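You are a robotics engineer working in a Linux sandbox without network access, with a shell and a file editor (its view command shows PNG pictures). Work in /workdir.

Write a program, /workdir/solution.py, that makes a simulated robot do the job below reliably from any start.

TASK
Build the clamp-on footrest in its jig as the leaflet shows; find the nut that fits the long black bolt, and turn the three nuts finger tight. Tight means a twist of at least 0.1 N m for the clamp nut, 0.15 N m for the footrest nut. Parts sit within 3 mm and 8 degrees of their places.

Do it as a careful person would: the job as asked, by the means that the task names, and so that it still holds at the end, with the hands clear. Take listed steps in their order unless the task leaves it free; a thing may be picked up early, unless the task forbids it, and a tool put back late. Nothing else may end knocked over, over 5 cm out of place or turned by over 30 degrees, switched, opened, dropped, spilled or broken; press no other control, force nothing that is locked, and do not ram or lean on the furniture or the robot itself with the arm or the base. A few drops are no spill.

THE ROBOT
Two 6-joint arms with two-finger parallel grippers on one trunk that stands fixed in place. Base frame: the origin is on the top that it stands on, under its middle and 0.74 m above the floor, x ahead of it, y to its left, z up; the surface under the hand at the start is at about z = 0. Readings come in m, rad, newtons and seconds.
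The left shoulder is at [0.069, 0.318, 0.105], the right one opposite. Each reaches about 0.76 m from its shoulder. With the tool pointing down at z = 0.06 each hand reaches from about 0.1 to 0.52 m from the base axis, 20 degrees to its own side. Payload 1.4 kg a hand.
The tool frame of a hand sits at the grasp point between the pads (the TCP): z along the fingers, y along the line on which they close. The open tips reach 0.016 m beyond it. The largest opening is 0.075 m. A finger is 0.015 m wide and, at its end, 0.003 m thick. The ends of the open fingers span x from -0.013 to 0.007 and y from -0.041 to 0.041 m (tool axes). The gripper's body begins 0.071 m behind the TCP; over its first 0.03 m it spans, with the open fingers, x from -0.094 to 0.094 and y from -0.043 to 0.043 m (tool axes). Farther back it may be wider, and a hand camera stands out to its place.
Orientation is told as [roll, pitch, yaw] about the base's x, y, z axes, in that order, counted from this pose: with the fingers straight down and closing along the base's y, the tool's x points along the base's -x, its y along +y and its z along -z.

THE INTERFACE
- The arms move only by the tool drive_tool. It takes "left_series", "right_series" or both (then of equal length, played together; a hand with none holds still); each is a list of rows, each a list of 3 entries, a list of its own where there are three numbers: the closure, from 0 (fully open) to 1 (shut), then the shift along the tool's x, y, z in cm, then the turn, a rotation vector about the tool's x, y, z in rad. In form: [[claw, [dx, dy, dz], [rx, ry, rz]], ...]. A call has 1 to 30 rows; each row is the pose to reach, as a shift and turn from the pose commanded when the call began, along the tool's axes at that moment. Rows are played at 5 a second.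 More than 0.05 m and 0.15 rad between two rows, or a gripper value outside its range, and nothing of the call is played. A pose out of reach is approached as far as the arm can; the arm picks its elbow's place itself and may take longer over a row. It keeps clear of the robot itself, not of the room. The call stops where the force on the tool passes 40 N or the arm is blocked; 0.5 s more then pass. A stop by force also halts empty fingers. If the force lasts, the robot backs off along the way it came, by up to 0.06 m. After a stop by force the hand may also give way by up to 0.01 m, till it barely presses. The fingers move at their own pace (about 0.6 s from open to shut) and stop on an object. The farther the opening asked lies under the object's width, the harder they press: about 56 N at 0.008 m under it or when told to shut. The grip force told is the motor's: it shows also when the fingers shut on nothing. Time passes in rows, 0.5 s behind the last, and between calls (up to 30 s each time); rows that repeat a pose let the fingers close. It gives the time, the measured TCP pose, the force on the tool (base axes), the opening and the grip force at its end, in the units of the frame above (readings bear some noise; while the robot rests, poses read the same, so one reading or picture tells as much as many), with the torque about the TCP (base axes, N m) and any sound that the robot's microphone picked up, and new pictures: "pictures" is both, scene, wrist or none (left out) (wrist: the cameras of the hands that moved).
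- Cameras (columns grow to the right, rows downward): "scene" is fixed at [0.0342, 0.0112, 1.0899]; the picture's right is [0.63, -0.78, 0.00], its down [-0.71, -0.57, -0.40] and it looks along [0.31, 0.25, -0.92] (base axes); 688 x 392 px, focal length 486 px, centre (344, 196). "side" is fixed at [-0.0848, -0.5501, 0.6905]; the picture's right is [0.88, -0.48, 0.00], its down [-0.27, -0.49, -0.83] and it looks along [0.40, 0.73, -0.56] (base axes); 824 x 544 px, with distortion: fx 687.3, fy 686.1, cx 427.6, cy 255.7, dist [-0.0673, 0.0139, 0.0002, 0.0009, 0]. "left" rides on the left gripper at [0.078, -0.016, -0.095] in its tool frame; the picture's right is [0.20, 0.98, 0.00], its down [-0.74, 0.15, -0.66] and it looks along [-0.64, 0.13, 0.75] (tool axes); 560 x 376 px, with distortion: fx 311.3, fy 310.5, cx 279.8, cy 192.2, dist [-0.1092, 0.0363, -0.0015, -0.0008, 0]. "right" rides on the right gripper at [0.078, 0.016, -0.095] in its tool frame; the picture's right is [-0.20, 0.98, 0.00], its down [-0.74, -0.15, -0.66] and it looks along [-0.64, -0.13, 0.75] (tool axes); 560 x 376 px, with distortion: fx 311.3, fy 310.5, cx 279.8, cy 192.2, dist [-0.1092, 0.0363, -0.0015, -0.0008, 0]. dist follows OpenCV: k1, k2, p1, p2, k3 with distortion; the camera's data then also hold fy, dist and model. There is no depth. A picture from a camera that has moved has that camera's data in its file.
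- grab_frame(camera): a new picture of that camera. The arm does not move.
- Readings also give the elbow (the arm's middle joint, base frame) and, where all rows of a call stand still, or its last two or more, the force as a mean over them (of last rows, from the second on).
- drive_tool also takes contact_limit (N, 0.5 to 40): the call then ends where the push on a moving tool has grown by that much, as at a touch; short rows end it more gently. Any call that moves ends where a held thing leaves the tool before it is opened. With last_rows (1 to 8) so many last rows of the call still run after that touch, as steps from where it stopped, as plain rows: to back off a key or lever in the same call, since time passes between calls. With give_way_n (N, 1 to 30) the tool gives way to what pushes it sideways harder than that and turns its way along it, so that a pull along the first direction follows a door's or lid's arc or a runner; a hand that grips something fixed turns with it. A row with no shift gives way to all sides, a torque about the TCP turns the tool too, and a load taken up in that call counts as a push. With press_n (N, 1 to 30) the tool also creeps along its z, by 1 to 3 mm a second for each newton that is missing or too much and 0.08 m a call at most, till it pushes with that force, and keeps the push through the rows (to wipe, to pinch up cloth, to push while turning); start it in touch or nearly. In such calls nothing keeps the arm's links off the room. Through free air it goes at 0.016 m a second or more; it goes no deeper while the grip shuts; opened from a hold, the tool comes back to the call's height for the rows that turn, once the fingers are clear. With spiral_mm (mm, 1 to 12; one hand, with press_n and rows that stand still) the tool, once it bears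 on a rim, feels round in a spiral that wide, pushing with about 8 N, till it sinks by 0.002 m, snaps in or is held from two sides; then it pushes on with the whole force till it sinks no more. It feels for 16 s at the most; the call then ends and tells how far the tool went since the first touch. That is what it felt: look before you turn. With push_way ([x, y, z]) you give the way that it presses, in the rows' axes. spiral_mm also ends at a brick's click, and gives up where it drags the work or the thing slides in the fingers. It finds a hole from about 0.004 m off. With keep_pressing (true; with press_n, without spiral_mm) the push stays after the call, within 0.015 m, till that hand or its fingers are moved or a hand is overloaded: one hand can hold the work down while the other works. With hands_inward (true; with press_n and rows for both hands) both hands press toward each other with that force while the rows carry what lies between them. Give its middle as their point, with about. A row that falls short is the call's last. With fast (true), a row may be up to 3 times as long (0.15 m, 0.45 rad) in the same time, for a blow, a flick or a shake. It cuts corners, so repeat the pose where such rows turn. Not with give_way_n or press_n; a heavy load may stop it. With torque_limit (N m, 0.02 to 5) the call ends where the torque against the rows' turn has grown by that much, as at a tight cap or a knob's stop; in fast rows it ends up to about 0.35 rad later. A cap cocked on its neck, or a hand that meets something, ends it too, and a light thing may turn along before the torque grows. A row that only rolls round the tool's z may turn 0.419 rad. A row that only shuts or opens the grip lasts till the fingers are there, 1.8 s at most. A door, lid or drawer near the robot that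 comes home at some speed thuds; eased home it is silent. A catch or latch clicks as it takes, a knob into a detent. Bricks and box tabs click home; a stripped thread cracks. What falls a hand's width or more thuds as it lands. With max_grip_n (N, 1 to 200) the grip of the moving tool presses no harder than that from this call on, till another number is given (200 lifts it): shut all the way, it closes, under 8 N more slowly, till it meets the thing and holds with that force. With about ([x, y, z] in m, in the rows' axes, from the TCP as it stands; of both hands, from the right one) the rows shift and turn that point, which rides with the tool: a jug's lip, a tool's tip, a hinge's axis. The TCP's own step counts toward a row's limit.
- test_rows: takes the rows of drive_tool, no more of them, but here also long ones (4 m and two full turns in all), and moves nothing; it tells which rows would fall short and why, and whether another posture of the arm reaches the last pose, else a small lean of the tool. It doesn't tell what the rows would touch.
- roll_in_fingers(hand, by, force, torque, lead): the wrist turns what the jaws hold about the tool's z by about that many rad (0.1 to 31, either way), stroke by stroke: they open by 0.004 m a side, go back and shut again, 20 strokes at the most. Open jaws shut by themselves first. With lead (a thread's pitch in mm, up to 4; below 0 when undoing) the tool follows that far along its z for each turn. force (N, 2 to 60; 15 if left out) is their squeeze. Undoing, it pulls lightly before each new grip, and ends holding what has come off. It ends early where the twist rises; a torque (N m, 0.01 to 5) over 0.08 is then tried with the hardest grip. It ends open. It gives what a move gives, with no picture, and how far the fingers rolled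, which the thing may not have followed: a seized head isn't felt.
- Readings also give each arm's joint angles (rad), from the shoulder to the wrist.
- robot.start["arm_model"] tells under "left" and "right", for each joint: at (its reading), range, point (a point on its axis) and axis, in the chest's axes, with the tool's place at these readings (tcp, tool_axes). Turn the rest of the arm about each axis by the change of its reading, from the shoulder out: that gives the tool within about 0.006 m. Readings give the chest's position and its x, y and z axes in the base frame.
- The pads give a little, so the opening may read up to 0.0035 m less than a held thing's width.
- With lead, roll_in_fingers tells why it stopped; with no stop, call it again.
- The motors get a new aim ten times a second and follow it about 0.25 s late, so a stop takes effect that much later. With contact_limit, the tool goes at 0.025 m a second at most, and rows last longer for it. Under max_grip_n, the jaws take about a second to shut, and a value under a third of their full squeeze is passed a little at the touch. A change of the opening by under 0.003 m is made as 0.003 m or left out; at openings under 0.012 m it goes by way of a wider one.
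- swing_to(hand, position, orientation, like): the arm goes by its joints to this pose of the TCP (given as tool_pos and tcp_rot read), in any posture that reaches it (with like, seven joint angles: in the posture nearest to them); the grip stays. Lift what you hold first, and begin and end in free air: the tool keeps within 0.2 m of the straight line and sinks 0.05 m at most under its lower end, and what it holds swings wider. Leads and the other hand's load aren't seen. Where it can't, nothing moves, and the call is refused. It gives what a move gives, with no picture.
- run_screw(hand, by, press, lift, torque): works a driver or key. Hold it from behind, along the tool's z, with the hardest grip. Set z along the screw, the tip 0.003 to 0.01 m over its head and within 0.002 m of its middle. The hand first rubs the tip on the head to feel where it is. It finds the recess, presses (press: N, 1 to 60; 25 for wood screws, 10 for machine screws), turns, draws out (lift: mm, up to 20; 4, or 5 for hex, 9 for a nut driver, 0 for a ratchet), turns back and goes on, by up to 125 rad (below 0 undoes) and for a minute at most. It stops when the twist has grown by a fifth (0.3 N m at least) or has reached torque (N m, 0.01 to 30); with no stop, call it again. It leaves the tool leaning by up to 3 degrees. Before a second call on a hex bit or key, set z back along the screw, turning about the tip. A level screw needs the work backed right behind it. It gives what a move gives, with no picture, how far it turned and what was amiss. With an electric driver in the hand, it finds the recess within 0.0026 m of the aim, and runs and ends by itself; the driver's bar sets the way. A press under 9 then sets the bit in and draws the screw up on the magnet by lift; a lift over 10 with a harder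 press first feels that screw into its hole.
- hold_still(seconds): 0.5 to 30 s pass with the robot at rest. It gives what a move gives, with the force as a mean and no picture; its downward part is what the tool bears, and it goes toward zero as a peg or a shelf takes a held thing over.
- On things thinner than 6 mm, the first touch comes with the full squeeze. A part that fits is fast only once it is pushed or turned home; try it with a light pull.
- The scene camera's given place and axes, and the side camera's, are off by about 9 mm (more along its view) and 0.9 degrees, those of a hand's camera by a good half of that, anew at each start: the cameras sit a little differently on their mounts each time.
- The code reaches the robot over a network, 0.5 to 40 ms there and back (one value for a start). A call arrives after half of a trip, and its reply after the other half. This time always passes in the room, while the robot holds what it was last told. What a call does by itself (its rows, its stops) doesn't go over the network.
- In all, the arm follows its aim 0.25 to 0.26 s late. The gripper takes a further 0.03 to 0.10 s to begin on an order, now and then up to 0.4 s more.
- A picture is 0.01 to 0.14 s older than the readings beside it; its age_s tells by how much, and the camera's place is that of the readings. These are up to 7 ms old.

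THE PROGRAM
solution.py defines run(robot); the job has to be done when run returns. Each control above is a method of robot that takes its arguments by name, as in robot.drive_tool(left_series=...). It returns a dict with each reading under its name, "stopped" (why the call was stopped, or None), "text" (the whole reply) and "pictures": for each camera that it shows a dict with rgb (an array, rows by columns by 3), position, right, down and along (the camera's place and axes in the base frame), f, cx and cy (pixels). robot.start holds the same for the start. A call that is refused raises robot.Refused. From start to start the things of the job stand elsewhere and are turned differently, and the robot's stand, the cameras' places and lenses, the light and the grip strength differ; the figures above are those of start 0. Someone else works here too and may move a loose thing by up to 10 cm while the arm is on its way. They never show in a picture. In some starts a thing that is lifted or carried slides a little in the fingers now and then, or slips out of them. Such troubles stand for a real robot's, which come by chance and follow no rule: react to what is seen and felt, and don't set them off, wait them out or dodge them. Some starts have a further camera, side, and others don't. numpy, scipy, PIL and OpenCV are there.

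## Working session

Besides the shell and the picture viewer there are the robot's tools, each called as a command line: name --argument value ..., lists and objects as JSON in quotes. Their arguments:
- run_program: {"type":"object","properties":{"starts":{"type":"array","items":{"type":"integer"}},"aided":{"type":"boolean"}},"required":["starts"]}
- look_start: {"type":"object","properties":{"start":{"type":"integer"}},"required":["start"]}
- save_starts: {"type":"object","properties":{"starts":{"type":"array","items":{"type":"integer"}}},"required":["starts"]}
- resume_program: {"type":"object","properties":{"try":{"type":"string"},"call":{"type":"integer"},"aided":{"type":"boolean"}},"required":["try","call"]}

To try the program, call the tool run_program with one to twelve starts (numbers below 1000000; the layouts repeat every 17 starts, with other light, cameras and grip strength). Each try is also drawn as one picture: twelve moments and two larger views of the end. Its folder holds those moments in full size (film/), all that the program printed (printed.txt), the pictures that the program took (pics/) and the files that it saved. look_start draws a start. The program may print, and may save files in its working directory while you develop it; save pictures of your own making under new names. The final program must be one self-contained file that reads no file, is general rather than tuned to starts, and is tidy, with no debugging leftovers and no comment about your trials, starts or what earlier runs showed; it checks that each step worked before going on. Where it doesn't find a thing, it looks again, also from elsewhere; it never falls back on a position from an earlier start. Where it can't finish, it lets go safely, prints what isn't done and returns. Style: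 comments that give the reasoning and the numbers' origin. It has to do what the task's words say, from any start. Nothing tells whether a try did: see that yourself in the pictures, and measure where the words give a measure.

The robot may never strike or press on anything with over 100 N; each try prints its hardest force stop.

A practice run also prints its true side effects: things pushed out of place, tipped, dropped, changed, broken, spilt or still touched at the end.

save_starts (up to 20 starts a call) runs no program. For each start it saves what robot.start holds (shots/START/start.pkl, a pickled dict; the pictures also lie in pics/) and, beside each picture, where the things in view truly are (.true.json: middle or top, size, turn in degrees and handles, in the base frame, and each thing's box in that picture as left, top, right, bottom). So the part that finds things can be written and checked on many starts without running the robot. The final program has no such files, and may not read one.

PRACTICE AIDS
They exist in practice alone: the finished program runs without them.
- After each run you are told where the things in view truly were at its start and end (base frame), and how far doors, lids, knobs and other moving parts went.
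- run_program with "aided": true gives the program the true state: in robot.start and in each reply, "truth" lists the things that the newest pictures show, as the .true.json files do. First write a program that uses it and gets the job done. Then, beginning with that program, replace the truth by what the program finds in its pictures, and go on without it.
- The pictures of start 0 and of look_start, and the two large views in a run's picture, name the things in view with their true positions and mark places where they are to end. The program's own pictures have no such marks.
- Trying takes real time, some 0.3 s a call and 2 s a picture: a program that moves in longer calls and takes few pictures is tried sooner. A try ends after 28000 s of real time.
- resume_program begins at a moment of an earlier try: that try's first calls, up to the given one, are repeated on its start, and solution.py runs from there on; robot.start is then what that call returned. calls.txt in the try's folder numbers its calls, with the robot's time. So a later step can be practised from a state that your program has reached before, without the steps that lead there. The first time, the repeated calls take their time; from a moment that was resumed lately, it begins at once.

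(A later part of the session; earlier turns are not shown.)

```bash
cd /workdir; cat src/h_find.py src/i_grip.py
```

```text
# ---------------------------------------------------------------------------------- finding parts

DARK, GREY, RED, BRASS, PAPER, BARE = range(6)
SILVER_NUTS = ("footrest nut", "oversize nut", "undersize nut")
# For each kind: its colour, and the turn about its z after which it looks the same (0: any).
LOOKS = {"bolt": (DARK, PI / 3), "U-bolt": (GREY, PI), "tube": (RED, PI), "saddle": (GREY, PI),
         "bracket": (DARK, 2 * PI), "rubber": (DARK, 0), "washer": (GREY, 0), "clamp nut": (BRASS, PI / 3),
         "leaflet": (PAPER, 2 * PI), **{kind: (GREY, PI / 3) for kind in SILVER_NUTS}}
BLOCKS = {"bracket": "rest", "washer": "puck"}


def resting(kind, turn=np.eye(4), lift=0):
    """The pose of a part, so turned, with its middle over the origin and its lowest point at this height."""
    x, y, _ = turn[:3, :3] @ SHAPES[kind].centre
    return pose((-x, -y, lift - apply(turn, SHAPES[kind].corners)[:, 2].min())) @ turn


def laid_out(kind):
    """The ways in which a part may be laid out: level, and some of them on a block or half off it."""
    turns = {"bracket": [about("x", s * a) for s in (-1, 1) for a in (0.35, 0.48, 0.6)] + [*about("y", (-0.1, 0.1))],
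             "washer": [about("z", yaw) @ about("x", a) for yaw in np.arange(0, 2 * PI, PI / 4) for a in (0.35, 0.55)]}
    level = [resting(kind, lift=0.003 * (kind == "U-bolt"))]        # that one stands in a holder
    return level + [resting(kind, lift=0.01)] * (kind in BLOCKS) + [resting(kind, turn) for turn in turns.get(kind, [])]


def fallen(kind):
    """The ways in which a part may lie after a fall, with its axis along x: on its side, and upside down."""
    slope, spin = {"bolt": (0.035, PI / 6), "U-bolt": (0, PI / 2), "rubber": (0, 0)}.get(kind, (None, 0))
    if "nut" in kind:       # on its flange's rim and the top of a flat
        side = resting(kind, about("y", PI / 2 + 0.27) @ about("z", PI / 6))
        return [*(about("z", np.arange(0, 2 * PI, PI / 6)) @ side), resting(kind, about("y", PI))]
    return [] if slope is None else [*(about("z", (0, PI)) @ resting(kind, about("y", PI / 2 + slope) @ about("z", spin)))]


def ramp(value, none, full):
    return np.clip((value - none) / (full - none), 0, 1)


def tones(rgb):
    """Logarithms of brightness, of red over blue and of red over green: light only adds to them."""
    log = np.log(cv2.GaussianBlur(rgb, (0, 0), 0.8).astype(np.float32) + 4)
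    return np.dstack([log.mean(2), log[..., 0] - log[..., 2], log[..., 0] - log[..., 1]])


def table_tone(views, jig):
    """The tones of the mat round the jig, in this camera and this light."""
    around = apply(jig, np.vstack([ring(r, 0, n=40) for r in (105, 125)]) * MM)
    pixels = [view.project(around) for view in views]
    return np.median(np.vstack([view.read(tones(view.rgb), at[view.shows(at)]) for view, at in zip(views, pixels)]), 0)


def colours(view):
    """How much each pixel looks like each colour, from 0 to 1.

    Against the table, red over blue is -0.4 on grey, black and white things, -0.95 on the jig and
    +0.15 on brass; brightness is -0.4 to -1.4 on black, -0.3 to 0.4 on steel and 0.6 on paper;
    red over green is +1 on the tube. Brass differs so little that it is told by its contrasts.
    """
    light, warm, red = np.moveaxis(tones(view.rgb) - view.hand.table.astype(np.float32), 2, 0)
    table = (abs(warm) < 0.12) & ~view.blind
    light = light - (np.median(light[table]) if table.mean() > 0.05 else 0)
    neutral = ramp(warm, -0.1, -0.25) * ramp(warm, -0.8, -0.6)
    black = np.maximum(ramp(light, -0.15, -0.45) * ramp(warm, -0.03, -0.18), ramp(light, -0.6, -0.9))
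    busy = np.sqrt(cv2.GaussianBlur((light - cv2.GaussianBlur(light, (0, 0), 3)) ** 2, (0, 0), 1.5))
    return np.dstack([black * ramp(warm, -0.8, -0.6), neutral * ramp(light, -0.8, -0.45), ramp(red, 0.3, 0.55),
                      ramp(busy, 0.03, 0.1) * ramp(warm, -0.15, 0) * ramp(red, 0.15, 0.06),
                      neutral * ramp(light, 0, 0.3),
                      ramp(abs(warm), 0.2, 0.12) * ramp(busy, 0.035, 0.02)]).astype(np.float32)


class Chart:
    """The colours of the space over the table, at a few heights, averaged over some views.

    A point inside a thing has the thing's colour from every side, and a point beside it has not.
    """
    STEP = 2.5 * MM
    LEVELS = np.array([2, 6, 12, 24, 45, 65, 95]) * MM

    def __init__(self, bench, views, centre, half):
        self.views = views
        n = 4 * int(half / self.STEP / 2)
        self.corner = centre[:2] - (n - 1) / 2 * self.STEP
        coarse = (np.arange(n // 4) * 4 + 1.5) * self.STEP
        points = grid(self.LEVELS, self.corner[0] + coarse, self.corner[1] + coarse)[:, [1, 2, 0]]
        total = np.zeros((len(self.LEVELS), n, n, 7), np.float32)
        for view in views:
            robot = bench.robot_in(view)
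            image = np.dstack([colours(view) * ~robot[..., None], np.where(robot, 0.15, 1)])
            image = (image * ~view.blind[..., None]).astype(np.float32)
            local = apply(inv(view.T), points).reshape(len(self.LEVELS), n // 4, n // 4, 3)
            for level, at in zip(total, local):
                pixels = cv2.resize(view.pixels(at).astype(np.float32), (n, n))
                weight = cv2.resize(((at[..., 2] > 0.03) / (0.04 + (at ** 2).sum(2))).astype(np.float32), (n, n))
                for part in (slice(0, 4), slice(4, 7)):
                    level[..., part] += cv2.remap(np.ascontiguousarray(image[..., part]), pixels, None,
                                                  cv2.INTER_LINEAR) * weight[..., None]
        self.shares = total[..., :6] / (total[..., 6:] + 0.5)

    def place(self, cell):
        return np.r_[self.corner + np.multiply(cell, self.STEP), 0]

    def at(self, points, colour, level=0):
        cells = np.round((points[..., :2] - self.corner) / self.STEP).astype(int)
        inside = ((cells >= 0) & (cells < self.shares.shape[1])).all(-1)
        cells = cells.clip(0, self.shares.shape[1] - 1)
        return inside * self.shares[level, cells[..., 0], cells[..., 1], colour]

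    def bare(self):
        """Points of the table, 2 cm apart, with nothing within 3 cm."""
        clear = ndimage.minimum_filter(ndimage.uniform_filter(self.shares[0, ..., BARE], 5), 21, mode="constant") > 0.5
        return self.corner + np.argwhere(clear[::8, ::8]) * 8 * self.STEP

    def peaks(self, kind, rest, yaws, count, known=()):
        """Poses (the rest pose, turned and shifted) at which the kind's colour fills its shape and no more.

        They lie where bare table is near, and outside of the known things.
        """
        shape, colour = SHAPES[kind], LOOKS[kind][0]
        margin = 0.02 if kind == "leaflet" else 0.007
        reach = int((norm(apply(rest, shape.corners)[:, :2], axis=1).max() + margin) / self.STEP) + 1
        steps = np.arange(-reach, reach + 1) * self.STEP
        points = grid(self.LEVELS, steps, steps)[:, [1, 2, 0]]
        distance = shape.distance(apply(inv(rest), points), 2 * margin).reshape(-1, len(steps), len(steps))
        inside = distance < 0.5 * MM
        beside = (distance > 0.35 * margin) & (distance < margin)
        if kind == "leaflet":       # only its front counts; behind it is the wall
            front = (points[:, 0] < 0.05).reshape(distance.shape) & (self.LEVELS < 0.03)[:, None, None]
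            inside, beside = inside & front, beside & front
        beside &= inside.any((1, 2), keepdims=True)
        kernels = (inside / inside.sum() - beside / beside.sum()).astype(np.float32)
        scores = []
        for yaw in yaws:
            turn = cv2.getRotationMatrix2D((reach, reach), np.degrees(yaw), 1)
            scores.append(sum(cv2.filter2D(np.ascontiguousarray(level[..., colour]), -1,
                                           cv2.warpAffine(kernel, turn, kernel.shape), borderType=cv2.BORDER_CONSTANT)
                              for level, kernel in zip(self.shares, kernels) if kernel.any()))
        score, turn = np.max(scores, 0), np.argmax(scores, 0)
        score *= ndimage.uniform_filter(self.shares[0, ..., BARE], 33) > 0.12
        cells = np.argwhere((score == ndimage.maximum_filter(score, 61 if kind == "leaflet" else 9)) & (score > 0.1))
        found = []
        for cell in sorted(map(tuple, cells), key=lambda cell: -score[cell]):
            thing = Thing(kind, pose(self.place(cell)) @ about("z", yaws[turn[cell]]) @ rest)
            thing.rest, thing.score = rest, score[cell]
            foot = thing.centre[None] * (1, 1, 0) + (0, 0, 0.003)
            if all(other.shape.distance(apply(inv(other.T), foot), 0.01) > 0.002 for other in known):
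                found.append(thing)
            if len(found) == count:
                break
        return found

    def best_views(self, thing, count):
        """The nearest views that show most of the thing."""
        def merit(view):
            local = apply(inv(view.T) @ thing.T, thing.shape.points[::5])
            share = (view.shows(view.pixels(local)) & (local[:, 2] > 0.03)).mean()
            return (share > 0.6) * share ** 2 / norm(local.mean(0))
        return sorted(filter(merit, self.views), key=merit)[::-1][:count]


def freedom(thing):
    """The doubt in a loose thing's pose. Only one that leans on a block may have any height and tilt."""
    aslant = 0.05 < tilt_of(thing.rest) < 1
    return np.array([2 * MM, 2 * MM, 2 * MM * aslant, 0.1 * aslant, 0.1 * aslant, 0.1])


def refine(kind, place, rests, views, others=()):
    """The thing of this kind that fits best near a place, lying in one of these ways."""
    trials, span = [], 6 * MM + 0.09 * SHAPES[kind].radius
    for rest in rests:
        period = LOOKS[kind][1] if abs(rest[2, 2]) > 0.99 else 0 if SHAPES[kind].radius < 0.02 else PI
        yaws = np.arange(0, PI / 3, PI / 12) if 0 < period < 2 else np.arange(-0.1, 0.11, 0.05) if period else [0]
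        thing = Thing(kind, place @ rest)
        turns = inv(rest) @ about("z", np.r_[yaws, np.add(yaws, PI)] if kind == "bracket" else yaws) @ rest
        thing.T, thing.score = scan(thing, views, square(span, 1 * MM), turns, others)
        thing.rests, thing.rest = rests, rest
        trials.append(thing)
    trials = sorted(trials, key=lambda thing: -thing.score)[:3]
    for thing in trials:
        if thing.score > 0.12:
            thing.T = locate(thing, views, freedom(thing), (3, 3, 2, 2), others)
        # The views disagree by a millimetre or two, which is as much as the nuts differ; so each gets its own shift.
        thing.score = np.mean([scan(thing, [view], square(2.5 * MM, 0.5 * MM), others=others)[1] for view in views] or 0)
    return max(trials, key=lambda thing: thing.score - 0.03 * (tilt_of(thing.rest) > 0.05))


def candidates(chart, kind, known, may_have_fallen=False):
    """The things of this kind that the chart and its pictures suggest."""
    groups = [laid_out(kind)]
    if may_have_fallen and "nut" in kind:       # these make the same blot however they lie
        groups[0] += fallen(kind)
    elif may_have_fallen and fallen(kind):
        groups.append(fallen(kind))
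    found = []
    for rests in groups:
        yaws = [0] if LOOKS[kind][1] < 2 and tilt_of(rests[0]) < 1 else np.arange(0, PI, PI / 16)
        for blot in chart.peaks(kind, rests[0], yaws, 10, known):
            views = chart.best_views(blot, 4)
            found.append(refine(kind, blot.place, rests, views))
            found[-1].score = (found[-1].score + 0.5 * blot.score) * min(len(views) / 3, 1)
    return found


def find(chart, kinds, known):
    """The likeliest thing of each of these kinds, as far as there is one. Each place goes to what fits it best."""
    found, wanted = [], list(kinds)
    for thing in sorted((thing for kind in sorted(set(kinds)) for thing in candidates(chart, kind, known)),
                        key=lambda thing: -thing.score):
        if thing.kind in wanted and not any(overlap(thing, other) for other in found):
            wanted.remove(thing.kind)
            found.append(thing)
    return found


def overlap(a, b):
    return any(p.shape.distance(apply(inv(p.T) @ q.T, q.shape.points[::7]), 0.01).min() < -1 * MM
               for p, q in ((a, b), (b, a))) or norm((a.centre - b.centre)[:2]) < 0.008


# ---------------------------------------------------------------------------------- grips

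# For each kind: the grips' places along its x, turns about its z (at 0 the fingers close along its y)
# and widths; the heights of the fingertips over its origin; and how much of the pads lies on it.
GRIPS = {
    "bolt": ([(0, yaw, 12) for yaw in (0, 15, 30, 45)], (45, 60, 75, 88), 12),
    "U-bolt": ([(0, 90, 46)], (36, 44), 12),
    "tube": ([(x, 0, 28) for x in (-28, -22, 22, 28)], (-6,), 11),
    "saddle": ([(-19, 0, 22.2), (19, 0, 22.2), (0, 0, 22.2), (0, 90, 58.2)], (3, 6), 10),
    "bracket": ([(x, yaw, 30) for x in range(-44, 29, 9) for yaw in (0, 180)], (-3, 0.5), 6),
    "rubber": ([(0, 0, 34)], (20, 32, 45, 56), 12),
    "washer": ([(0, 0, 32)], (0.3,), 3),
    "clamp nut": ([(0, 0, 12.9)], (4,), 7),
    "footrest nut": ([(0, 0, 19)], (4.5,), 9),
}
PAD = np.array([(x, 0, z) for z in np.arange(-10, 14.51, 0.25) for x in np.arange(-30, 6.31, 0.35)]) * MM
PAD = PAD[FINGER.distance(PAD, 0.01) < 1e-6]
SQUEEZE = {"rubber": 14}        # in newtons, where it is not to be the hardest
GAP = 5 * MM            # between each open finger and the part


def leaning_grips(places, band):
    """The tool's poses, the widths and the costs of grips at some places, each with its width and cost.

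    A place is a pose between the fingertips, and the pads hold on for a band above it. A grip may
    lean about the line on which the fingers close: the wrist cannot hold the tool upright high
    over the table, and the gripper has to keep clear of the long bolt.
    """
    found = []
    for pitch in np.arange(-1.2, 1.21, 0.1):
        leaning = about("y", pitch) @ DOWN
        pad = apply(leaning, PAD)
        lowest = pad[:, 2].min()
        middle = pad[pad[:, 2] < lowest + band, 0].mean()
        found += [(place @ pose((-middle, 0, -lowest)) @ leaning, width, cost + (pitch + 0.1) ** 2)
                  for place, width, cost in places]
    return [np.array(column) for column in zip(*found)]


@functools.cache
def grips(kind):
    """All grips on a kind, in its own frame. Far from its middle, a part's weight twists it in the fingers."""
    places, heights, band = GRIPS[kind]
    return leaning_grips([(pose((x * MM, 0, height * MM)) @ about("z", np.radians(yaw)), width * MM,
                           (x / 80) ** 2 + 0.3 * (0 < height < 1))
                          for (x, yaw, width), height in itertools.product(places, heights)], band * MM)


def rough_grips(thing):
    """Grips that only serve to put a part elsewhere, however it lies; in its own frame.

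    The fingers close level and low. They may start from beside the part, and draw it away from what is near.
    """
    back, places = inv(thing.T) @ thing.place, []
    points = apply(inv(back), thing.shape.points)
    is_round = LOOKS[thing.kind][1] < 2 and abs(thing.T[2, 2]) > 0.99
    for x in [0] if is_round else np.linspace(-0.3, 0.3, 5) * np.ptp(points[:, 0]):
        y, z = points[abs(points[:, 0] - x) < 6 * MM, 1:].T
        middle = (y.min() + y.max()) / 2
        height = z[abs(y - middle) > np.ptp(y) / 2 - 0.3 * MM].min()
        T = back @ pose((x, middle, max(height - 6 * MM, 0.7 * MM)))
        places += [(T @ about("z", yaw), np.ptp(y), (x / 0.08) ** 2) for yaw in np.arange(0, 6.2, PI / 12 if is_round else PI)]
    T, widths, costs = leaning_grips(places, 8 * MM)
    body = thing.shape.distance(apply(T, BODY_BALLS[:, :3]).reshape(-1, 3), 0.04).reshape(len(T), -1)
    keep = (body - BODY_BALLS[:, 3]).min(1) > 2 * MM
    aside = np.outer((0, -0.5, 0.5, -1, 1), (OPEN - widths[keep]) / 2 - GAP)
    return ((T[keep] @ pose(np.multiply.outer(aside, (0, 1, 0)))).reshape(-1, 4, 4),
            (widths[keep] + 2 * abs(aside)).ravel(), (costs[keep] + 25 * abs(aside)).ravel())


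def twins(kind):
    """The turns about its z that leave a part as it is."""
    return about("z", np.arange(0, 2 * PI - 0.01, LOOKS[kind][1] or PI / 12))


def raised(poses, heights):
    """For each pose, the way straight up from it."""
    return up(heights) @ poses[:, None]


def plan_grip(bench, hand, choices, ends, spurned=()):
    """The best of these grips for a part that has to go along one of the ways given for each end of its trip.

    Each end is a stack of ways, and each way a stack of the part's poses, from where it rests.
    spurned lists poses of the tool that have failed. Returns the cost, the grip's pose and width,
    and which way to take at each end; or None.
    """
    T, widths, costs = choices
    paths, rough = [], []
    for ways in ends:
        tools = ways[:, None] @ T[:, None]
        paths.append(hand.solve(tools))
        room = hand.arm.room(paths[-1]).min(2)
        rough.append(np.where(room > 0.03, 2 * ramp(room, 0.25, 0) ** 2, np.inf))
        rough[-1][room > 0.03] += ramp(hand.own_gap(paths[-1][room > 0.03]).min(1), 0.018, 0) ** 2
        for failed in spurned:
            off = inv(failed) @ tools[:, :, 0]
            rough[-1] += 2 * np.exp(-(norm(off[..., :3, 3], axis=-1) / 0.012) ** 2 - (3 - np.trace(off[..., :3, :3], 0, -2, -1)) / 0.15)
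    bounds = costs + sum(cost.min(0) for cost in rough)
    best = None
    for j in np.argsort(bounds):
        if bounds[j] >= (best[0] - 0.05 if best else np.inf):
            break
        total, chosen = costs[j], []
        for q, cost in zip(paths, rough):
            ways = np.flatnonzero(np.isfinite(cost[:, j]))
            gap = bench.clearance(hand, q[ways, j].reshape(-1, 6), widths[j] + 2 * GAP).reshape(len(ways), -1)
            # Where the part rests, the fingertips are meant to be close to what it rests on.
            least = gap[:, 1:].min(1)
            cost = np.where((gap[:, 0] > 0) & (least > 1.5 * MM), cost[ways, j] + 3 * ramp(least, 4.5 * MM, 0) ** 2, np.inf)
            limit = best[0] if best else np.inf
            k = next((k for k in np.argsort(cost) if total + cost[k] < limit and hand.allowed(q[ways[k], j])), None)
            if k is None:
                break
            total += cost[k]
            chosen.append(ways[k])
        else:
            best = total, T[j], widths[j], chosen
    return best
```

```bash
cd /workdir; cat src/j_work.py
```

```text
# ---------------------------------------------------------------------------------- handling parts

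RIVALS = ("washer", *SILVER_NUTS)       # round and grey: these are told apart by comparing them
LEAST_SCORE = 0.33                      # parts score 0.4 to 0.9 from near, and clutter up to 0.3
LIFT = np.array([0, 5, 20, 35]) * MM    # the way up from the table that has to be free


class Workshop:
    """The two hands, what they know of the table, and how they find, take and put down parts."""

    def __init__(self, robot):
        self.robot = robot
        self.hands = [Hand(robot, side) for side in ("left", "right")]
        self.hand = self.hands[0]       # the one that builds
        self.bench = Bench(self.hands)
        self.jig = None
        self.seated = []        # the parts in the jig
        self.spurned = []       # poses of the tool at which a grasp has failed
        self.missing = []       # things that are gone, where they last were
        self.ghosts = []        # things that were thought to be there, but did not show from near
        self.home = None        # the pose from which the held part was taken, if it stood level there
        self.bare = None        # points of the table with nothing near

    def park(self, hand):
        """Fold the arm up over its base, turned to its own side."""
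        self.bench.travel(hand, np.array([0.5 if hand.side == "left" else -0.5, -0.3, 1.75, 1.2, PI / 2, 0]), opening=OPEN)

    def use(self, hand):
        """Get the other arm out of the way, and calibrate this one on the jig if it is not yet."""
        self.park(self.hands[hand is self.hands[0]])
        if not hand.calibrated:
            views = jig_views(self.bench, hand, self.jig.T, 10)
            calibrate(hand, views, self.jig.T, True)
            hand.table = table_tone(views, self.jig.T)

    def set_up(self):
        """Find the jig, calibrate the building hand on it, and look over the table."""
        bench, hand = self.bench, self.hand
        self.park(self.hands[1])
        guess = jig_guesses([View(self.robot.grab_frame(camera="scene")["pictures"]["scene"])])[0]
        views = jig_views(bench, hand, guess, 10)
        T, _ = calibrate(hand, views, guess, False)
        self.jig = Thing("jig", T, JIG)
        bench.things.append(self.jig)
        hand.table = table_tone(views, T)
        views += survey(bench, hand, T[:3, 3], 0.42, views)
        chart = Chart(bench, views, T[:3, 3], 0.45)
        leaflets = [thing for thing in chart.peaks("leaflet", np.eye(4), np.arange(-0.24, 0.25, 0.03), 6)
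                    if thing.T[0, 3] > 0.33 and thing.score > 0.3]
        bench.leaflets = leaflets or bench.leaflets
        bench.things += find(chart, [*GRIPS, "clamp nut", "oversize nut", "undersize nut"], self.known())
        self.bare = chart.bare()

    def known(self):
        return self.bench.fixed + self.bench.leaflets + self.bench.things

    def loose(self, kind):
        return [thing for thing in self.bench.things if thing.kind == kind and thing not in self.seated]

    def near(self, point, radius=0.1):
        return [thing for thing in self.bench.things if norm((thing.centre - point)[:2]) < radius + thing.shape.radius]

    def close_views(self, hand, point, count):
        return views_from(self.bench, hand, self.bench.postures_to_see(hand, point, count, self.bench.floor))

    def seek(self, kind):
        """A loose thing of this kind, seen from near. If none is known, look round where it was, wider and wider."""
        hand, bench = self.hand, self.bench
        rivals = [thing for other in RIVALS for thing in self.loose(other) if not thing.sure] * (kind in RIVALS)
        for suspect in dict.fromkeys(self.loose(kind) + rivals):
            thing = self.inspect(hand, suspect)
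            if thing and thing.kind == kind:
                return thing
            if not thing:
                self.missing.append(suspect)
        gone, views = next((thing for thing in self.missing[::-1] if thing.kind == kind), self.jig), []
        for centre, radius in ((gone.place[:3, 3], 0.14), (gone.place[:3, 3], 0.28), (self.jig.T[:3, 3], 0.5)):
            views += self.close_views(hand, centre, 2)
            views += survey(bench, hand, centre, radius, views)
            # What has only been seen from afar may have been mistaken, and be what is sought.
            known = [thing for thing in self.known() if thing.sure or thing.rests is None or radius < 0.2]
            suspects = candidates(Chart(bench, views, centre, radius + 0.04), kind, known, True)
            for thing in suspects:
                thing.score -= 0.3 * sum(ghost.kind == kind and overlap(ghost, thing) for ghost in self.ghosts)
            suspects = sorted(suspects, key=lambda thing: -thing.score)[:3]
            note("seek", kind, radius, len(views), [(mm(t.centre), round(float(t.score), 2)) for t in suspects])
            for suspect in suspects:
                thing = suspect.score > 0.35 and self.inspect(hand, suspect)
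                if thing and thing.kind == kind:
                    self.missing = [other for other in self.missing if other is not gone]
                    return thing
        raise Trouble(f"no {kind} is to be seen")

    def inspect(self, hand, suspect):
        """Look at a loose thing from near. Returns what is there, with its pose measured, or None."""
        bench = self.bench
        views = self.close_views(hand, suspect.centre, 3)
        if not views:
            views = survey(bench, hand, suspect.centre, 0.04, [])
        if suspect in bench.things:
            bench.things.remove(suspect)
        others = [other for other in self.near(suspect.centre) if other.rests is None or not overlap(other, suspect)]
        trials = [refine(kind, suspect.place, suspect.rests if kind == suspect.kind else
                         laid_out(kind) + fallen(kind) * int(tilt_of(suspect.rest) > 1), views, others)
                  for kind in (RIVALS if suspect.kind in RIVALS else [suspect.kind])]
        thing = max(trials, key=lambda trial: trial.score)
        note("inspect", suspect.kind, len(views), np.round([t.score for t in trials], 2), thing.kind, mm(thing.T[:3, 3]), tilt_of(thing.T).round(2))
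        if thing.score < LEAST_SCORE:
            self.ghosts.append(suspect)
            return None
        (thing.T,), _ = measure(views, [thing], [freedom(thing)], pivots=[pose(thing.centre)])
        thing.sure = True
        bench.things = [thing] + [other for other in bench.things if other.rests is None or not overlap(other, thing)]
        if thing.kind in BLOCKS and thing.T[2, 3] > 0.002 and not self.loose(BLOCKS[thing.kind]):
            block = Thing(BLOCKS[thing.kind], pose(thing.centre * (1, 1, 0)) @ about("z", yaw_of(self.jig.T) + PI / 2))
            block.T, score = scan(block, views, square(thing.shape.radius + block.shape.radius, 1 * MM),
                                  others=[thing, *others])
            note(block.kind, round(score, 2), mm((inv(self.jig.T) @ block.T)[:2, 3]))
            if score > 0.25:
                bench.things.append(block)
        return thing

    @staticmethod
    def holds(thing):
        """The ways to take hold of a thing, the better first: the poses that it may be taken to have, and grips."""
        if tilt_of(thing.T) < 1:
            yield thing.T @ twins(thing.kind), grips(thing.kind)
        yield thing.T[None], rough_grips(thing)

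    def take(self, hand, thing, T, grip, width):
        """Take a thing, which is at the pose T (its own or a twin of that), and lift it."""
        bench, opening = self.bench, width + 2 * GAP
        width -= 2 * abs(apply(inv(grip), thing.shape.centre[None])[0, 1])
        top = apply(T, thing.shape.corners)[:, 2].max() - (T @ grip)[2, 3] + TIP
        over = hand.solve(up(np.linspace(top + 0.018, 0.02, 8)) @ T @ grip)
        good = (hand.arm.room(over) > 0.03) & (bench.clearance(hand, over, opening) > 0.003)
        hand.grip(opening)
        bench.travel(hand, over[good.argmax() if good.any() else -1])
        # From here the camera shows how the fingers stand to it, whatever the arm's errors are.
        view, part = hand.look_close(), Thing(thing.kind, T)
        others = [other for other in self.near(thing.centre) if other is not thing]
        part.T, score = scan(part, [view], square(5 * MM, 0.5 * MM), others=others)
        note(" over", round(score, 2), mm((part.T - T)[:3, 3]))
        if score < LEAST_SCORE - 0.08:
            self.spurned.append(T @ grip)
            raise Trouble(f"the {thing.kind} has moved")
        part.T = locate(part, [view], [1 * MM, 1 * MM, 0, 0, 0, 0.03], (2, 2), others)
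        grasp = part.T @ grip
        try:
            hand.glide(up(0.008) @ grasp)
            hand.settle(up(0.008) @ grasp, 1 * MM, tries=2)
            hand.glide(grasp, 2 * MM)
            hand.settle(grasp, 0.8 * MM, tries=3, free=False)
            note(" at", mm((hand.tool - grasp)[:3, 3]))
            if hand.tool[2, 3] > grasp[2, 3] + 3 * MM:
                raise Trouble(f"something is in the fingers' way at the {thing.kind}")
            self.shut(hand, thing.kind, width)
            if not 0.6 * width - 1 * MM < hand.width < width + 2.5 * MM:
                raise Trouble(f"the fingers missed the {thing.kind} {hand.width}")
        except Trouble:
            self.spurned.append(grasp)
            self.let_go(hand, opening)
            raise
        bench.things.remove(thing)
        hand.held, hand.held_width = Thing(thing.kind, inv(hand.tool) @ part.T), hand.width
        self.home = part.T if tilt_of(part.T) < 0.01 else None
        hand.held.T[1, 3] -= hand.held.centre[1]         # closing has drawn it to the middle
        if thing.kind == "rubber":      # its grooves, 9 mm apart, show from so near
            hand.held.shape = rubber_shape(hand.width / MM, range(9, 64, 9))
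        hand.rise(LIFT[-1])
        self.sight(hand)

    @staticmethod
    def shut(hand, kind, width):
        """Shut the fingers on a part. Where they meet a nut's flange, they try again a little higher."""
        hand.grip(0, SQUEEZE.get(kind, 200))
        for _ in range(2):
            if "nut" in kind and width + 2 * MM < hand.width < width + 8 * MM:
                note("  flange", hand.width)
                hand.grip(width + 2 * GAP)
                hand.glide(up(2 * MM) @ hand.tool, free=False)
                hand.grip(0)

    def sight(self, hand, error=None, onto=None):
        """Measure the held part in the fingers and, at the jig, the tool against that and what it goes onto.

        The arm's error is what a pose has to be multiplied by, for the tool to get there. At the jig,
        it is given as far as it is known, and returned as it now shows.
        """
        held, view = hand.held, hand.look_close()
        if hand.width < hand.held_width - 3 * MM:
            raise Trouble(f"the {held.kind} has slipped out")
        targets = [onto] if onto else []
        anchors = [] if error is None else [thing for thing in [self.jig, *self.seated] if thing is not onto]
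        back, believed = np.eye(4) if error is None else inv(error), view.T
        view.T, tool = back @ view.T, back @ hand.tool
        part = Thing(held.kind, tool @ held.T, held.shape)
        part.T, held.score, slid = between_pads(part, view, tool, anchors + targets, held.score or 1)
        doubts = [[0.8 * MM, 0.3 * MM, 0.8 * MM, 0.01, 0.015, 0.015]] + [[0.3 * MM] * 2 + [0] + [0.005] * 3] * len(targets)
        poses, (camera,) = measure([view], [part, *targets], doubts, anchors, (5, 4, 3, 2, 2), part,
                                   [tool @ up(0.008)] + [thing.T for thing in targets])
        before = held.T
        part.T, held.T = poses[0], inv(tool) @ poses[0]
        if onto:
            onto.T = poses[1]
        error = believed @ inv(camera)
        note(" sight %.2f" % held.score, "SLID" * slid, mm((held.T - before)[:3, 3]), mm(turn_of(held.T @ inv(before))), "arm", mm((error @ part.T - part.T)[:3, 3]))
        self.robot.note("sight", view=view.T, camera=camera, part=(part.kind, part.T), things=[(t.kind, t.T) for t in anchors + targets], mount=hand.mount())
        return error

    def let_go(self, hand, opening, height=0.035):
        hand.grip(opening)
        hand.held = None
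        hand.rise(height)

    def put_downs(self, hand, kind, seat):
        """Stacks of poses in which a part may be put on the bare table, with how it then rests; the handiest first.

        Best is a turn to the building arm like that in its seat, so that one grip serves for both. Where
        the fingertips reach below the part, it has to be let go a little over the table.
        """
        spots, chosen = np.c_[self.bare, np.full(len(self.bare), 0.005)], []
        room = SHAPES[kind].radius + 0.025
        for thing in self.known():
            spots = spots[thing.shape.distance(apply(inv(thing.T), spots), room + 0.01) > room]
        cost = sum((norm(spots[:, :2] - other.arm.base, axis=1) - 0.28) ** 2 for other in (hand, self.hand))
        cost += 0.1 * norm(spots - self.jig.T[:3, 3], axis=1) ** 2
        for _ in range(min(len(spots), 8)):
            chosen.append(spots[cost.argmin()] * (1, 1, 0))
            cost[norm(spots - chosen[-1], axis=1) < 0.05] += 1
        rests = [resting(kind)] + fallen(kind)[:1] * ("nut" in kind)        # an upturned nut is righted in two steps
        for rest, drop, spread, spot in itertools.product(rests, (0, 4, 8, 14), (0.45, PI), chosen):
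            round_arm = [np.arctan2(*(point[:2] - self.hand.arm.base)[::-1]) for point in (spot, seat[:3, 3])]
            yaws = np.arange(0, 2 * PI, PI / 12)
            yaws = yaws[abs(wrap(yaws, LOOKS[kind][1] or PI / 12)) <= spread] + yaw_of(seat) + round_arm[0] - round_arm[1]
            yield pose(spot + (0, 0, drop * MM)) @ about("z", yaws) @ rest, rest

    def put_aside(self, hand, seat):
        """Put the held part down: back where it was, or else wherever that can be done."""
        kind = hand.held.kind
        home = [] if self.home is None else [(self.home[None], resting(kind))]
        for poses, rest in itertools.chain(home, self.put_downs(hand, kind, seat)):
            plan = plan_grip(self.bench, hand, (inv(hand.held.T)[None], [hand.width], np.zeros(1)),
                             [raised(poses, LIFT + 2 * MM)])
            if plan:
                break
        else:
            raise Trouble(f"there is no place to put the {kind} down")
        T = poses[plan[3][0]]
        note("put down", kind, mm(T[:3, 3]), tilt_of(T).round(2))
        self.bench.travel(hand, hand.solve(up(0.025) @ T @ inv(hand.held.T)))
        self.sight(hand)
        hand.glide(up(0.006) @ T @ inv(hand.held.T), free=False)
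        hand.glide(up(-0.001) @ T @ inv(hand.held.T), 2 * MM, free=False)
        thing = Thing(kind, pose((hand.tool @ hand.held.T - T)[:3, 3] * (1, 1, 0)) @ T)
        thing.rest, thing.rests = rest, laid_out(kind) + fallen(kind) * ("nut" in kind)
        self.let_go(hand, hand.width + 2 * GAP, apply(T, thing.shape.corners)[:, 2].max() - hand.tool[2, 3] + 0.035)
        self.bench.things.insert(0, thing)

    def bring(self, hand, thing, seat):
        """Put a thing that cannot be taken straight to its seat where it can. Returns whether this hand could."""
        for here, choices in self.holds(thing):
            start = raised(here, LIFT)
            if plan_grip(self.bench, hand, choices, [start], self.spurned):
                for poses, _ in self.put_downs(hand, thing.kind, seat):
                    plan = plan_grip(self.bench, hand, choices, [start, raised(poses, LIFT)], self.spurned)
                    if plan:
                        _, grip, width, (i, _) = plan
                        note("bring", hand.side, thing.kind, "%.2f" % plan[0], "lean %.2f" % tilt_of(here[i] @ grip @ DOWN))
                        self.take(hand, thing, here[i], grip, width)
                        self.home = None
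                        self.put_aside(hand, seat)
                        return True
        return False

    def fetch(self, kind, ways):
        """Take a part so that it can go along one of these ways, which is returned; regrip it first if need be."""
        hand, helper = self.hand, self.hands[self.hand is self.hands[0]]
        for regrips in range(4):
            thing, plan = self.seek(kind), None
            here, choices = next(self.holds(thing))
            if tilt_of(thing.T) < 1 or kind == "U-bolt":    # what has fallen over is stood up first, if it can stand
                plan = plan_grip(self.bench, hand, choices, [raised(here, LIFT), ways], self.spurned)
            good = plan and (plan[0] < 2.5 or regrips or kind == "U-bolt")
            if not good and self.bring(hand, thing, ways[0, 0]):
                continue
            if plan:
                cost, grip, width, (i, k) = plan
                note(kind, "plan %.2f pitch %.1f" % (cost, -np.arctan2(-grip[2, 0], -grip[2, 2])), mm(grip[:3, 3]))
                self.take(hand, thing, here[i], grip, width)
                return ways[k]
            self.use(helper)
            thing = self.inspect(helper, thing)
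            if not thing or not self.bring(helper, thing, ways[0, 0]):
                break
            self.use(hand)
        raise Trouble(f"the {kind} is out of reach")
```

```bash
cd /workdir; cat src/k_job.py; cat dev.py
```

```text
# ---------------------------------------------------------------------------------- the job

class Step:
    """A part's seat in the jig (y and z in mm, turn in degrees), what it goes onto, and the heights
    (mm, of its origin in the jig) at which it meets the top of that and has to be lined up."""

    def __init__(self, kind, y, z, yaw, *stops):
        self.kind, self.stops = kind, stops
        self.seat = pose((0, y * MM, z * MM)) @ about("z", np.radians(yaw))
        self.thing = None       # the part, once it is in


LEG_TOP, BOLT_TOP = 72.3, 151.5
# Nuts: the thread's pitch, how far they slide onto its tip, and the twist to stop at, which is twice
# what is asked: the torque's reading errs by up to 0.1 N m, and the pads give way at about 0.5 N m.
THREADS = {"clamp nut": (1.25 * MM, 3.1 * MM, 0.25), "footrest nut": (1.75 * MM, 4.4 * MM, 0.35)}
# Where to try a hole, from where the pictures show it: twice there, then on two rings round it.
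POKES = np.vstack([np.zeros((2, 3)), ring(1.5, 0, n=6), ring(3, 0, n=10)[np.arange(10) * 3 % 10]]) * MM


def leaflet_steps():
    return [Step("bolt", POST_Y, 46.5, 0, (54, None)),
            Step("U-bolt", U_Y, 11.3, 90, (31, None)),
            Step("tube", U_Y, 33.9, 0, (LEG_TOP + 8, "U-bolt")),
            Step("saddle", U_Y, 42, 90, (LEG_TOP, "U-bolt")),
            Step("bracket", 1, 56, -90, (BOLT_TOP, "bolt"), (LEG_TOP, "U-bolt")),
            Step("clamp nut", U_Y - LEG, 62, 0, (LEG_TOP, "U-bolt")),
            Step("clamp nut", U_Y + LEG, 62, 0, (LEG_TOP, "U-bolt")),
            Step("rubber", POST_Y, 61.5, 0, (BOLT_TOP, "bolt")),
            Step("washer", POST_Y, 133.5, 0, (BOLT_TOP, "bolt")),
            Step("footrest nut", POST_Y, 136.5, 0, (BOLT_TOP, "bolt"))]


class Job(Workshop):

    def __init__(self, robot):
        super().__init__(robot)
        self.steps = leaflet_steps()

    def part(self, kind):
        return next((thing for thing in self.seated if thing.kind == kind), None)

    def ways(self, step):
        """The ways into its seat, one for each turn that a part may have there."""
        seats = self.jig.T @ step.seat @ twins(step.kind)
        entry = step.stops[0][0] * MM - step.seat[2, 3]
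        if step.kind not in THREADS:
            return raised(seats, np.r_[0, np.linspace(5 * MM, entry + 0.012, 5)])
        # A nut may have any turn, and there has to be room to start it by a sixth of a turn.
        seats = self.jig.T @ step.seat @ about("z", np.arange(0, 2 * PI, PI / 12)) @ up(entry - THREADS[step.kind][1])
        return seats[:, None] @ np.concatenate([up([0, 0.005, 0.016]), about("z", [-PI / 6, -PI / 3])])

    def install(self, step):
        """Take a part from the table to its seat; a nut only onto the tip of its thread."""
        hand, bench, kind = self.hand, self.bench, step.kind
        way = self.fetch(kind, self.ways(step))
        if hand.arm.room(hand.solve(way @ inv(hand.held.T))).min() < 0.01:
            raise Trouble(f"the {kind} has turned in the fingers")
        seat, error = way[0], np.eye(4)
        hover = step.stops[0][0] * MM + 0.012 - seat[2, 3]
        bench.travel(hand, hand.solve(up(hover) @ seat @ inv(hand.held.T)))
        for height, onto in step.stops:
            depth = THREADS[kind][1] if kind in THREADS else 6 * MM
            error = self.enter(seat, height * MM, self.part(onto), depth, error)
        if kind in THREADS:
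            return self.start_nut(step, error)
        for _ in range(3):      # where it sticks, it may slide in the fingers instead of going down
            self.lower(error @ seat @ inv(hand.held.T), 1.5 * MM, (0, 1, 2, 3))
            error = self.sight(hand, error)
            T = inv(error) @ hand.tool @ hand.held.T
            note(" down", mm((inv(seat) @ T)[:3, 3]), mm(turn_of(inv(seat) @ T)), hand.reply["left_force"])
            if T[2, 3] < seat[2, 3] + 2.5 * MM:
                break
        else:
            raise Trouble(f"the {kind} does not go down")
        step.thing = Thing(kind, T)
        self.let_go(hand, hand.width + 2 * GAP, hover + 0.04)
        bench.things.append(step.thing)
        self.seated.append(step.thing)
        self.check(step)

    def lined_up(self, seat, height, onto):
        """The pose in which a part, with its origin at this height, is in line with the top of what it goes onto."""
        T = up(height - seat[2, 3]) @ seat
        if onto is None:
            return T
        meant = self.jig.T @ next(step.seat for step in self.steps if step.thing is onto)
        top = onto.T @ up(onto.shape.corners[:, 2].max())
        turn = 0 if onto.kind == "bolt" or self.part("bracket") else wrap(yaw_of(onto.T) - yaw_of(meant), PI)
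        return pose(top[:3, 3] * (1, 1, 0)) @ about("z", turn) @ pose(-meant[:3, 3] * (1, 1, 0)) @ T

    def enter(self, seat, height, onto, depth, error):
        """Line the held part up just over this height, and lower it by the depth past there. Returns the arm's error.

        Where it meets a rim, it is lifted and tried a little aside: dragged, it would take the loose bolt along.
        """
        hand, slack = self.hand, min(3 * MM, depth - 1.3 * MM)
        hole = inv(seat) @ (*(onto.T if onto else seat)[:2, 3], seat[2, 3], 1)

        def tool_for(gap):
            return pose(aside) @ error @ self.lined_up(seat, height + gap, onto) @ inv(hand.held.T)

        def miss(gap):
            return ((tool_for(gap) - hand.tool) @ hand.held.T @ hole)[:3]

        error = self.sight(hand, error, onto)
        for aside in POKES:
            # The joints stick and slip, so that a millimetre is about as near as they get.
            for gap, within in np.array([(9, 2.5), (3, 0.7), (3, 0.9), (3, 1.1), (3, 1.4)]) * MM:
                if norm(miss(gap) * (1, 1, 0.3 * (gap < 5 * MM))) > within:
                    hand.settle(tool_for(gap), 0.6 * within, (hand.held.T @ hole)[:3], 3)
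                    error = self.sight(hand, error, onto)
                    note("  miss", mm(miss(gap)))
            through = self.lower(tool_for(-depth), slack, (0, 1))
            error = self.sight(hand, error, onto)
            note("  in", through, mm(aside), mm(miss(-depth)))
            if through and -miss(-depth)[2] < slack + 1 * MM:
                return error
            hand.rise(miss(6 * MM)[2] + 2 * MM)
        raise Trouble(f"the {hand.held.kind} does not go in")

    def lower(self, T, within, radii):
        """Lower the tool to T and press lightly; where the part catches, work it round in circles of these radii (mm).

        The arm gives by about 1.5 mm a newton, so the way is gone in pieces, to press with 10 N at most.
        """
        hand, start = self.hand, self.hand.tool
        off = inv(start) @ T
        pieces = int(norm(off[:3, 3]) / 0.014) + 1
        for k in range(1, pieces + 1):
            goal = moved(start, np.r_[off[:3, 3], turn_of(off)] * k / pieces)
            slack = within if k == pieces else 4 * MM
            hand.glide(up(-1.5 * MM * (k == pieces)) @ goal, 2 * MM, free=False)
            for radius in radii:
                if hand.tool[2, 3] < goal[2, 3] + slack:
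                    break
                note("  caught", mm((hand.tool - goal)[:3, 3]), radius, hand.reply["left_force"])
                press = max(hand.tool[2, 3] - 5 * MM, goal[2, 3] - 3 * MM) - goal[2, 3]
                a = np.linspace(0, 4 * PI, 21)[:-1]
                r = radius * MM * np.sin(a / 4) ** 0.5
                circles = pose(np.c_[r * np.cos(a), r * np.sin(a), np.full(len(a), press)])
                hand.follow(hand.solve(circles @ goal)[::1 if radius else 8], free=False)
                hand.glide(up(-1.5 * MM * (k == pieces)) @ goal, 2 * MM, free=False)
            if hand.tool[2, 3] > goal[2, 3] + slack:
                return False
        return True

    def expected(self, step):
        """Where a part in the jig should be: in its seat, turned as it was put in; a nut on its thread."""
        seats, T = self.jig.T @ step.seat @ twins(step.kind), step.thing.T
        if step.kind in THREADS:
            return pose((*seats[0, :2, 3], T[2, 3])) @ about("z", yaw_of(T))
        return seats[norm(turn_of(inv(seats) @ T), axis=1).argmin()]

    def check(self, step):
        """Look at the jig from a few sides, and measure what is in it, starting from where it should be."""
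        thing = step.thing
        views = self.close_views(self.hand, thing.centre, 3)
        for other in self.steps:
            if other.thing:
                other.thing.T = self.expected(other)
        seat, earlier = thing.T, [other for other in self.seated if other is not thing]
        doubt = [1 * MM] * 3 + [0.015, 0.015, 0.03]
        _, cameras = measure(views, earlier, [doubt] * len(earlier), [self.jig], (6, 4, 3, 2))
        for view, T in zip(views, cameras):
            view.T = T
        heights = np.arange(-6 * MM, step.stops[0][0] * MM - step.seat[2, 3] + 2 * MM, 1 * MM)
        turns = about("z", np.arange(-2, 3) * PI / 15) if LOOKS[step.kind][1] == PI / 3 else [np.eye(4)]
        thing.T, _ = scan(thing, views, square(3 * MM, 1 * MM, heights), turns, [self.jig, *earlier])
        poses, cameras = measure(views, self.seated, [doubt] * len(self.seated), [self.jig], (3, 3, 2, 2))
        for item, T in zip([*self.seated, *views], [*poses, *cameras]):
            item.T = T
        score = scan(thing, views, square(0.5 * MM, 0.5 * MM), others=[self.jig, *earlier])[1]
        self.robot.note("check", cameras=cameras, things=[(t.kind, t.T) for t in [self.jig, *self.seated]], kind=thing.kind)
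        note(" seated %.2f" % score, mm((inv(seat) @ thing.T)[:3, 3]), *["%s %.2f %s%d" % (s.kind[:3], scan(s.thing, views, square(1 * MM, 0.5 * MM), others=[self.jig, *self.seated])[1], mm((inv(self.jig.T @ s.seat) @ s.thing.T)[:3, 3]), np.degrees(tilt_of(s.thing.T))) for s in self.steps if s.thing])
        high = (thing.T - seat)[2, 3] > 2.5 * MM and step.kind not in THREADS
        if score < 0.3 or high or tilt_of(thing.T) > 0.07:
            note("TROUBLE not seated", step.kind, round(score, 2), high, tilt_of(thing.T).round(2))

    def start_nut(self, step, error):
        """Give the held nut its first turn, pressing it lightly onto the thread."""
        hand = self.hand
        nut = hand.tool @ hand.held.T
        axis = pose(nut[:3, 3]) @ about("z", yaw_of(nut))
        path = hand.solve(up(-2 * MM) @ axis @ about("z", -np.arange(1, 19) * PI / 27) @ inv(hand.held.T))
        free = (hand.arm.room(path) > 0.02) & (self.bench.clearance(hand, path, hand.width + 2 * GAP) > 0)
        path = path[np.cumprod(free).astype(bool)]
        if len(path):
            hand.follow(path, free=False)
        T = inv(error) @ hand.tool @ hand.held.T
        height = (inv(error) @ nut)[2, 3] - THREADS[step.kind][0] * len(path) / 54
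        note(" nut on", mm(inv(self.jig.T) @ inv(error) @ nut[:, 3]), len(path))
        step.thing = Thing(step.kind, pose((*(inv(error) @ nut)[:2, 3], height)) @ about("z", yaw_of(T)))
        self.let_go(hand, hand.width + 2 * GAP, 0.03)
        self.bench.things.append(step.thing)
        self.seated.append(step.thing)
        self.check(step)

    def strokes(self, step):
        """The grip with which a nut can be turned farthest at a time, its width, and the turns from and to."""
        hand, nut = self.hand, step.thing
        yaws, lowest = np.arange(0, 2 * PI, PI / 36), (self.jig.T @ step.seat)[2, 3]
        poses = up([min(lowest - nut.T[2, 3], 0), 0, 0.014])[:, None] @ pose(nut.T[:3, 3]) @ about("z", yaws)
        best = -np.inf,
        for grip, width, cost in zip(*grips(step.kind)):
            q = hand.solve(poses @ grip)
            free = (hand.arm.room(q) > 0.06).all(0)
            for level in q:
                free[free] = self.bench.clearance(hand, level[free], width + 2 * GAP, skip=[nut]) > 1 * MM
            runs, count = ndimage.label(np.tile(free, 2))
            for run in range(1, count + 1):
                first, last = np.flatnonzero(runs == run)[[0, -1]] * PI / 36
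                merit = min(last - first, PI + 0.1) - 4 * cost
                if merit > best[0] and last - first > PI / 3 + 0.15:
                    trim = max(last - first - PI - 0.1, 0) / 2
                    best = merit, grip, width, last - trim, first + trim
        if len(best) == 1:
            raise Trouble(f"there is no room to turn the {step.kind}")
        note(" strokes pitch %.1f" % -np.arctan2(-best[1][2, 0], -best[1][2, 2]), np.round(best[3:], 2))
        return best[1:]

    def turn_nut(self, step, most):
        """Turn a nut down by up to so many radians. Returns how far it went, and whether it is tight."""
        hand, nut = self.hand, step.thing
        pitch, _, twist = THREADS[step.kind]
        grip, width, high, low = self.strokes(step)
        opening, turned, tight, error = width + 2 * GAP, 0, False, None

        def tool_for(yaw, rise=0):
            return pose(nut.T[:3, 3] + np.outer(rise, (0, 0, 1))) @ about("z", yaw) @ grip

        while turned < most - 0.05 and not tight:
            start = high - (high - yaw_of(nut.T)) % (PI / 3)        # the fingers meet two flats
            hand.grip(opening)
            if error is None:
                self.bench.travel(hand, hand.solve(tool_for(start, 0.014)[0]))
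                view = hand.look_close()
                _, (camera,) = measure([view], [], [], [self.jig, *self.seated])
                error = view.T @ inv(camera)
                hand.glide(error @ tool_for(start)[0], 3 * MM)
            else:
                now = start - (start - end) % (2 * PI)
                hand.follow(hand.solve(error @ tool_for(np.linspace(now, start, int((start - now) / 0.12) + 2)[1:])))
            hand.settle(error @ tool_for(start)[0], 1.2 * MM, tries=2)
            self.shut(hand, step.kind, width)
            if hand.width < width - 4 * MM:
                raise Trouble(f"the {step.kind} is not on its thread")
            w0 = hand.width
            yaws = np.linspace(start, max(low, start - most + turned), 30)
            yaws = np.linspace(start, yaws[-1], int((start - yaws[-1]) / 0.1) + 2)[1:]
            try:
                hand.follow(hand.solve(error @ tool_for(yaws, (yaws - start) * pitch / (2 * PI) - 0.5 * MM)),
                            free=False, torque_limit=twist)
            except Stopped as stop:
                note(stop)
                tight = True
            end = start - wrap(start - yaw_of(inv(error) @ hand.tool @ inv(grip)) - 2) - 2
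            turned += start - end
            nut.T = pose(nut.T[:3, 3] - (0, 0, (start - end) * pitch / (2 * PI))) @ about("z", end)
            note("  T %.2f z%.1f w%.1f/%.1f m%.2f" % (start - end, nut.T[2, 3] * 1000, w0 * 1000, hand.width * 1000, hand.reply["left_moment"][2]), end="")
        self.let_go(hand, opening, 0.03)
        note("")
        return turned, tight

    def tighten(self, last):
        """Run the nuts of a kind down to their seats, and then tighten them by turns, so that the clamp stays level."""
        steps = [step for step in self.steps if step.kind == last.kind]
        for step in steps:
            pitch = THREADS[step.kind][0]
            self.turn_nut(step, 2 * PI * (step.thing.T[2, 3] - (self.jig.T @ step.seat)[2, 3]) / pitch - PI)
            self.check(step)
        done = 0
        for step in steps * 12:
            turned, tight = self.turn_nut(step, 2 * PI)
            done = done + 1 if tight and turned < 0.5 else int(tight)
            if done >= 2:
                return self.check(step)
        raise Trouble(f"the {step.kind} does not get tight")

    def recover(self, seat):
        """Get the hands empty and into free air."""
        for hand in self.hands:
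            if hand.held:
                hand.grip(0, SQUEEZE.get(hand.held.kind, 200))
                if hand.width < hand.held_width - 3 * MM:
                    self.missing.append(Thing(hand.held.kind, hand.tool @ hand.held.T))
                    note("TROUBLE dropped at", mm(hand.tool[:3, 3]))
                    hand.held = None
            if hand.held:
                hand.rise(0.11 if norm((hand.tool - self.jig.T)[:2, 3]) < 0.1 else 0.02)
                self.put_aside(hand, seat)
            elif self.bench.clearance(hand, hand.q, floor=self.bench.floor - 0.03)[0] < 0.008:
                self.let_go(hand, hand.width + 2 * GAP)
        self.use(self.hand)

    def attempt(self, action, step):
        """Do something for a step, and try again after trouble."""
        for tries in range(8):
            try:
                if tries:
                    self.recover(self.jig.T @ step.seat)
                return action(step)
            except Trouble as trouble:
                note("TROUBLE", trouble)
                last = trouble
        raise last

    def do(self, i):
        step = self.steps[i]
        self.attempt(self.install, step)
        self.bench.floor = 0.09         # with the bolt in its place, the rubber is the tallest loose part
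        if step.kind in THREADS and all(other.thing for other in self.steps if other.kind == step.kind):
            self.attempt(self.tighten, step)
import pickle,time,numpy as np
from kin import *
class Log:
    """records every call and reply"""
    def __init__(s,robot):
        s.r=robot; s.start=robot.start; s.Refused=robot.Refused; s.f=open('log.pkl','wb'); s.n=0
        pickle.dump(('start',{},robot.start),s.f); s.f.flush()
    def __getattr__(s,name):
        def f(**k):
            t=time.time()
            s.n+=1
            r=getattr(s.r,name)(**k)
            r2=dict(r); r2['_real']=time.time()-t; r2['_n']=s.n
            pickle.dump((name,k,r2),s.f); s.f.flush()
            return r
        return f
    def note(s,tag,**k): pickle.dump(('note:'+tag,k,{}),s.f); s.f.flush()
def load(p):
    L=[]
    with open(p+'/log.pkl','rb') as f:
        while True:
            try: L.append(pickle.load(f))
            except EOFError: break
    return L
class H:
    def __init__(s,robot,hand):
        s.r=robot; s.h=hand; s.arm=Arm(robot.start,hand); s.last=robot.start; s.claw=0; s.cp=None
    @property
    def p(s): return np.array(s.last[s.h+'_tool_pos'])
    @property
    def R(s): return rpy2R(s.last[s.h+'_tcp_rot'])
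    @property
    def q(s): return np.array(s.last[s.h+'_joint angles'])[IDX]
    def swing(s,p,R):
        s.last=s.r.swing_to(hand=s.h,position=[float(x) for x in p],orientation=[float(x) for x in R2rpy(R)]); s.cp=np.array(p,float); s.cR=R
        s.r.note('cmd',p=s.cp,R=s.cR)
    def path(s,poses,**k):
        rows=[[s.claw,(100*s.cR.T@(p-s.cp)).tolist(),Rot.from_matrix(s.cR.T@R).as_rotvec().tolist()] for p,R in poses]
        s.last=s.r.drive_tool(**{s.h+'_series':rows},**k); s.cp=np.array(poses[-1][0],float); s.cR=poses[-1][1]
        s.r.note('cmd',p=s.cp,R=s.cR)
        return s.last
    def go(s,p,R,step=0.03,astep=0.12,hold=0,**k):
        p=np.array(p,float); w=Rot.from_matrix(R@s.cR.T).as_rotvec()
        n=min(30-hold,int(max(1,np.ceil(np.linalg.norm(p-s.cp)/step),np.ceil(np.linalg.norm(w)/astep))))
        return s.path([(s.cp+(p-s.cp)*i/n,rv(w*i/n)@s.cR) for i in range(1,n+1)]+[(p,R)]*hold,**k)
    def look(s): return s.r.grab_frame(camera=s.h)['pictures'][s.h]
import io,sys
class _P(pickle.Pickler):
    def persistent_id(s,o):
        if isinstance(o,Log): return ('robot',)
        if isinstance(o,type) and o.__name__ in('Job','Hand','Arm','Bench','Thing','Shape','View','Step'): return ('class',o.__name__)
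        if type(o).__name__=='Shape':
            g=type(o).__init__.__globals__
            for k,v in [*g['SHAPES'].items(),('jig',g['JIG'])]:
                if v is o: return ('shape',k)
def save(job,robot,name):
    with open(name+'.ck','wb') as f: _P(f).dump((job,robot.n))
    return robot.n
def restore(path,robot,g):
    class U(pickle.Unpickler):
        def persistent_load(s,p):
            if p[0]=='robot': return robot
            if p[0]=='class': return g[p[1]]
            return g['JIG'] if p[1]=='jig' else g['SHAPES'][p[1]]
    job,n=U(open('/workdir/runs/'+path+'.ck','rb')).load()
    if robot is not None: robot.n=n
    for h in job.hands:
        if not hasattr(h,'aim_known'):
            h.aim_known=h.aim is not None
            job.missing=[]; job.ghosts=[]; job.home=None; job.bench.fixed=g['Bench'](job.hands).fixed
            for t in job.known()+[job.jig]:
                loose=t.kind in g['LOOKS'] and t.kind!='leaflet' and t not in job.seated
                t.sure=False; t.rests=g['laid_out'](t.kind) if loose else None; t.rest=t.rests[0] if loose else np.eye(4)
    return job
```

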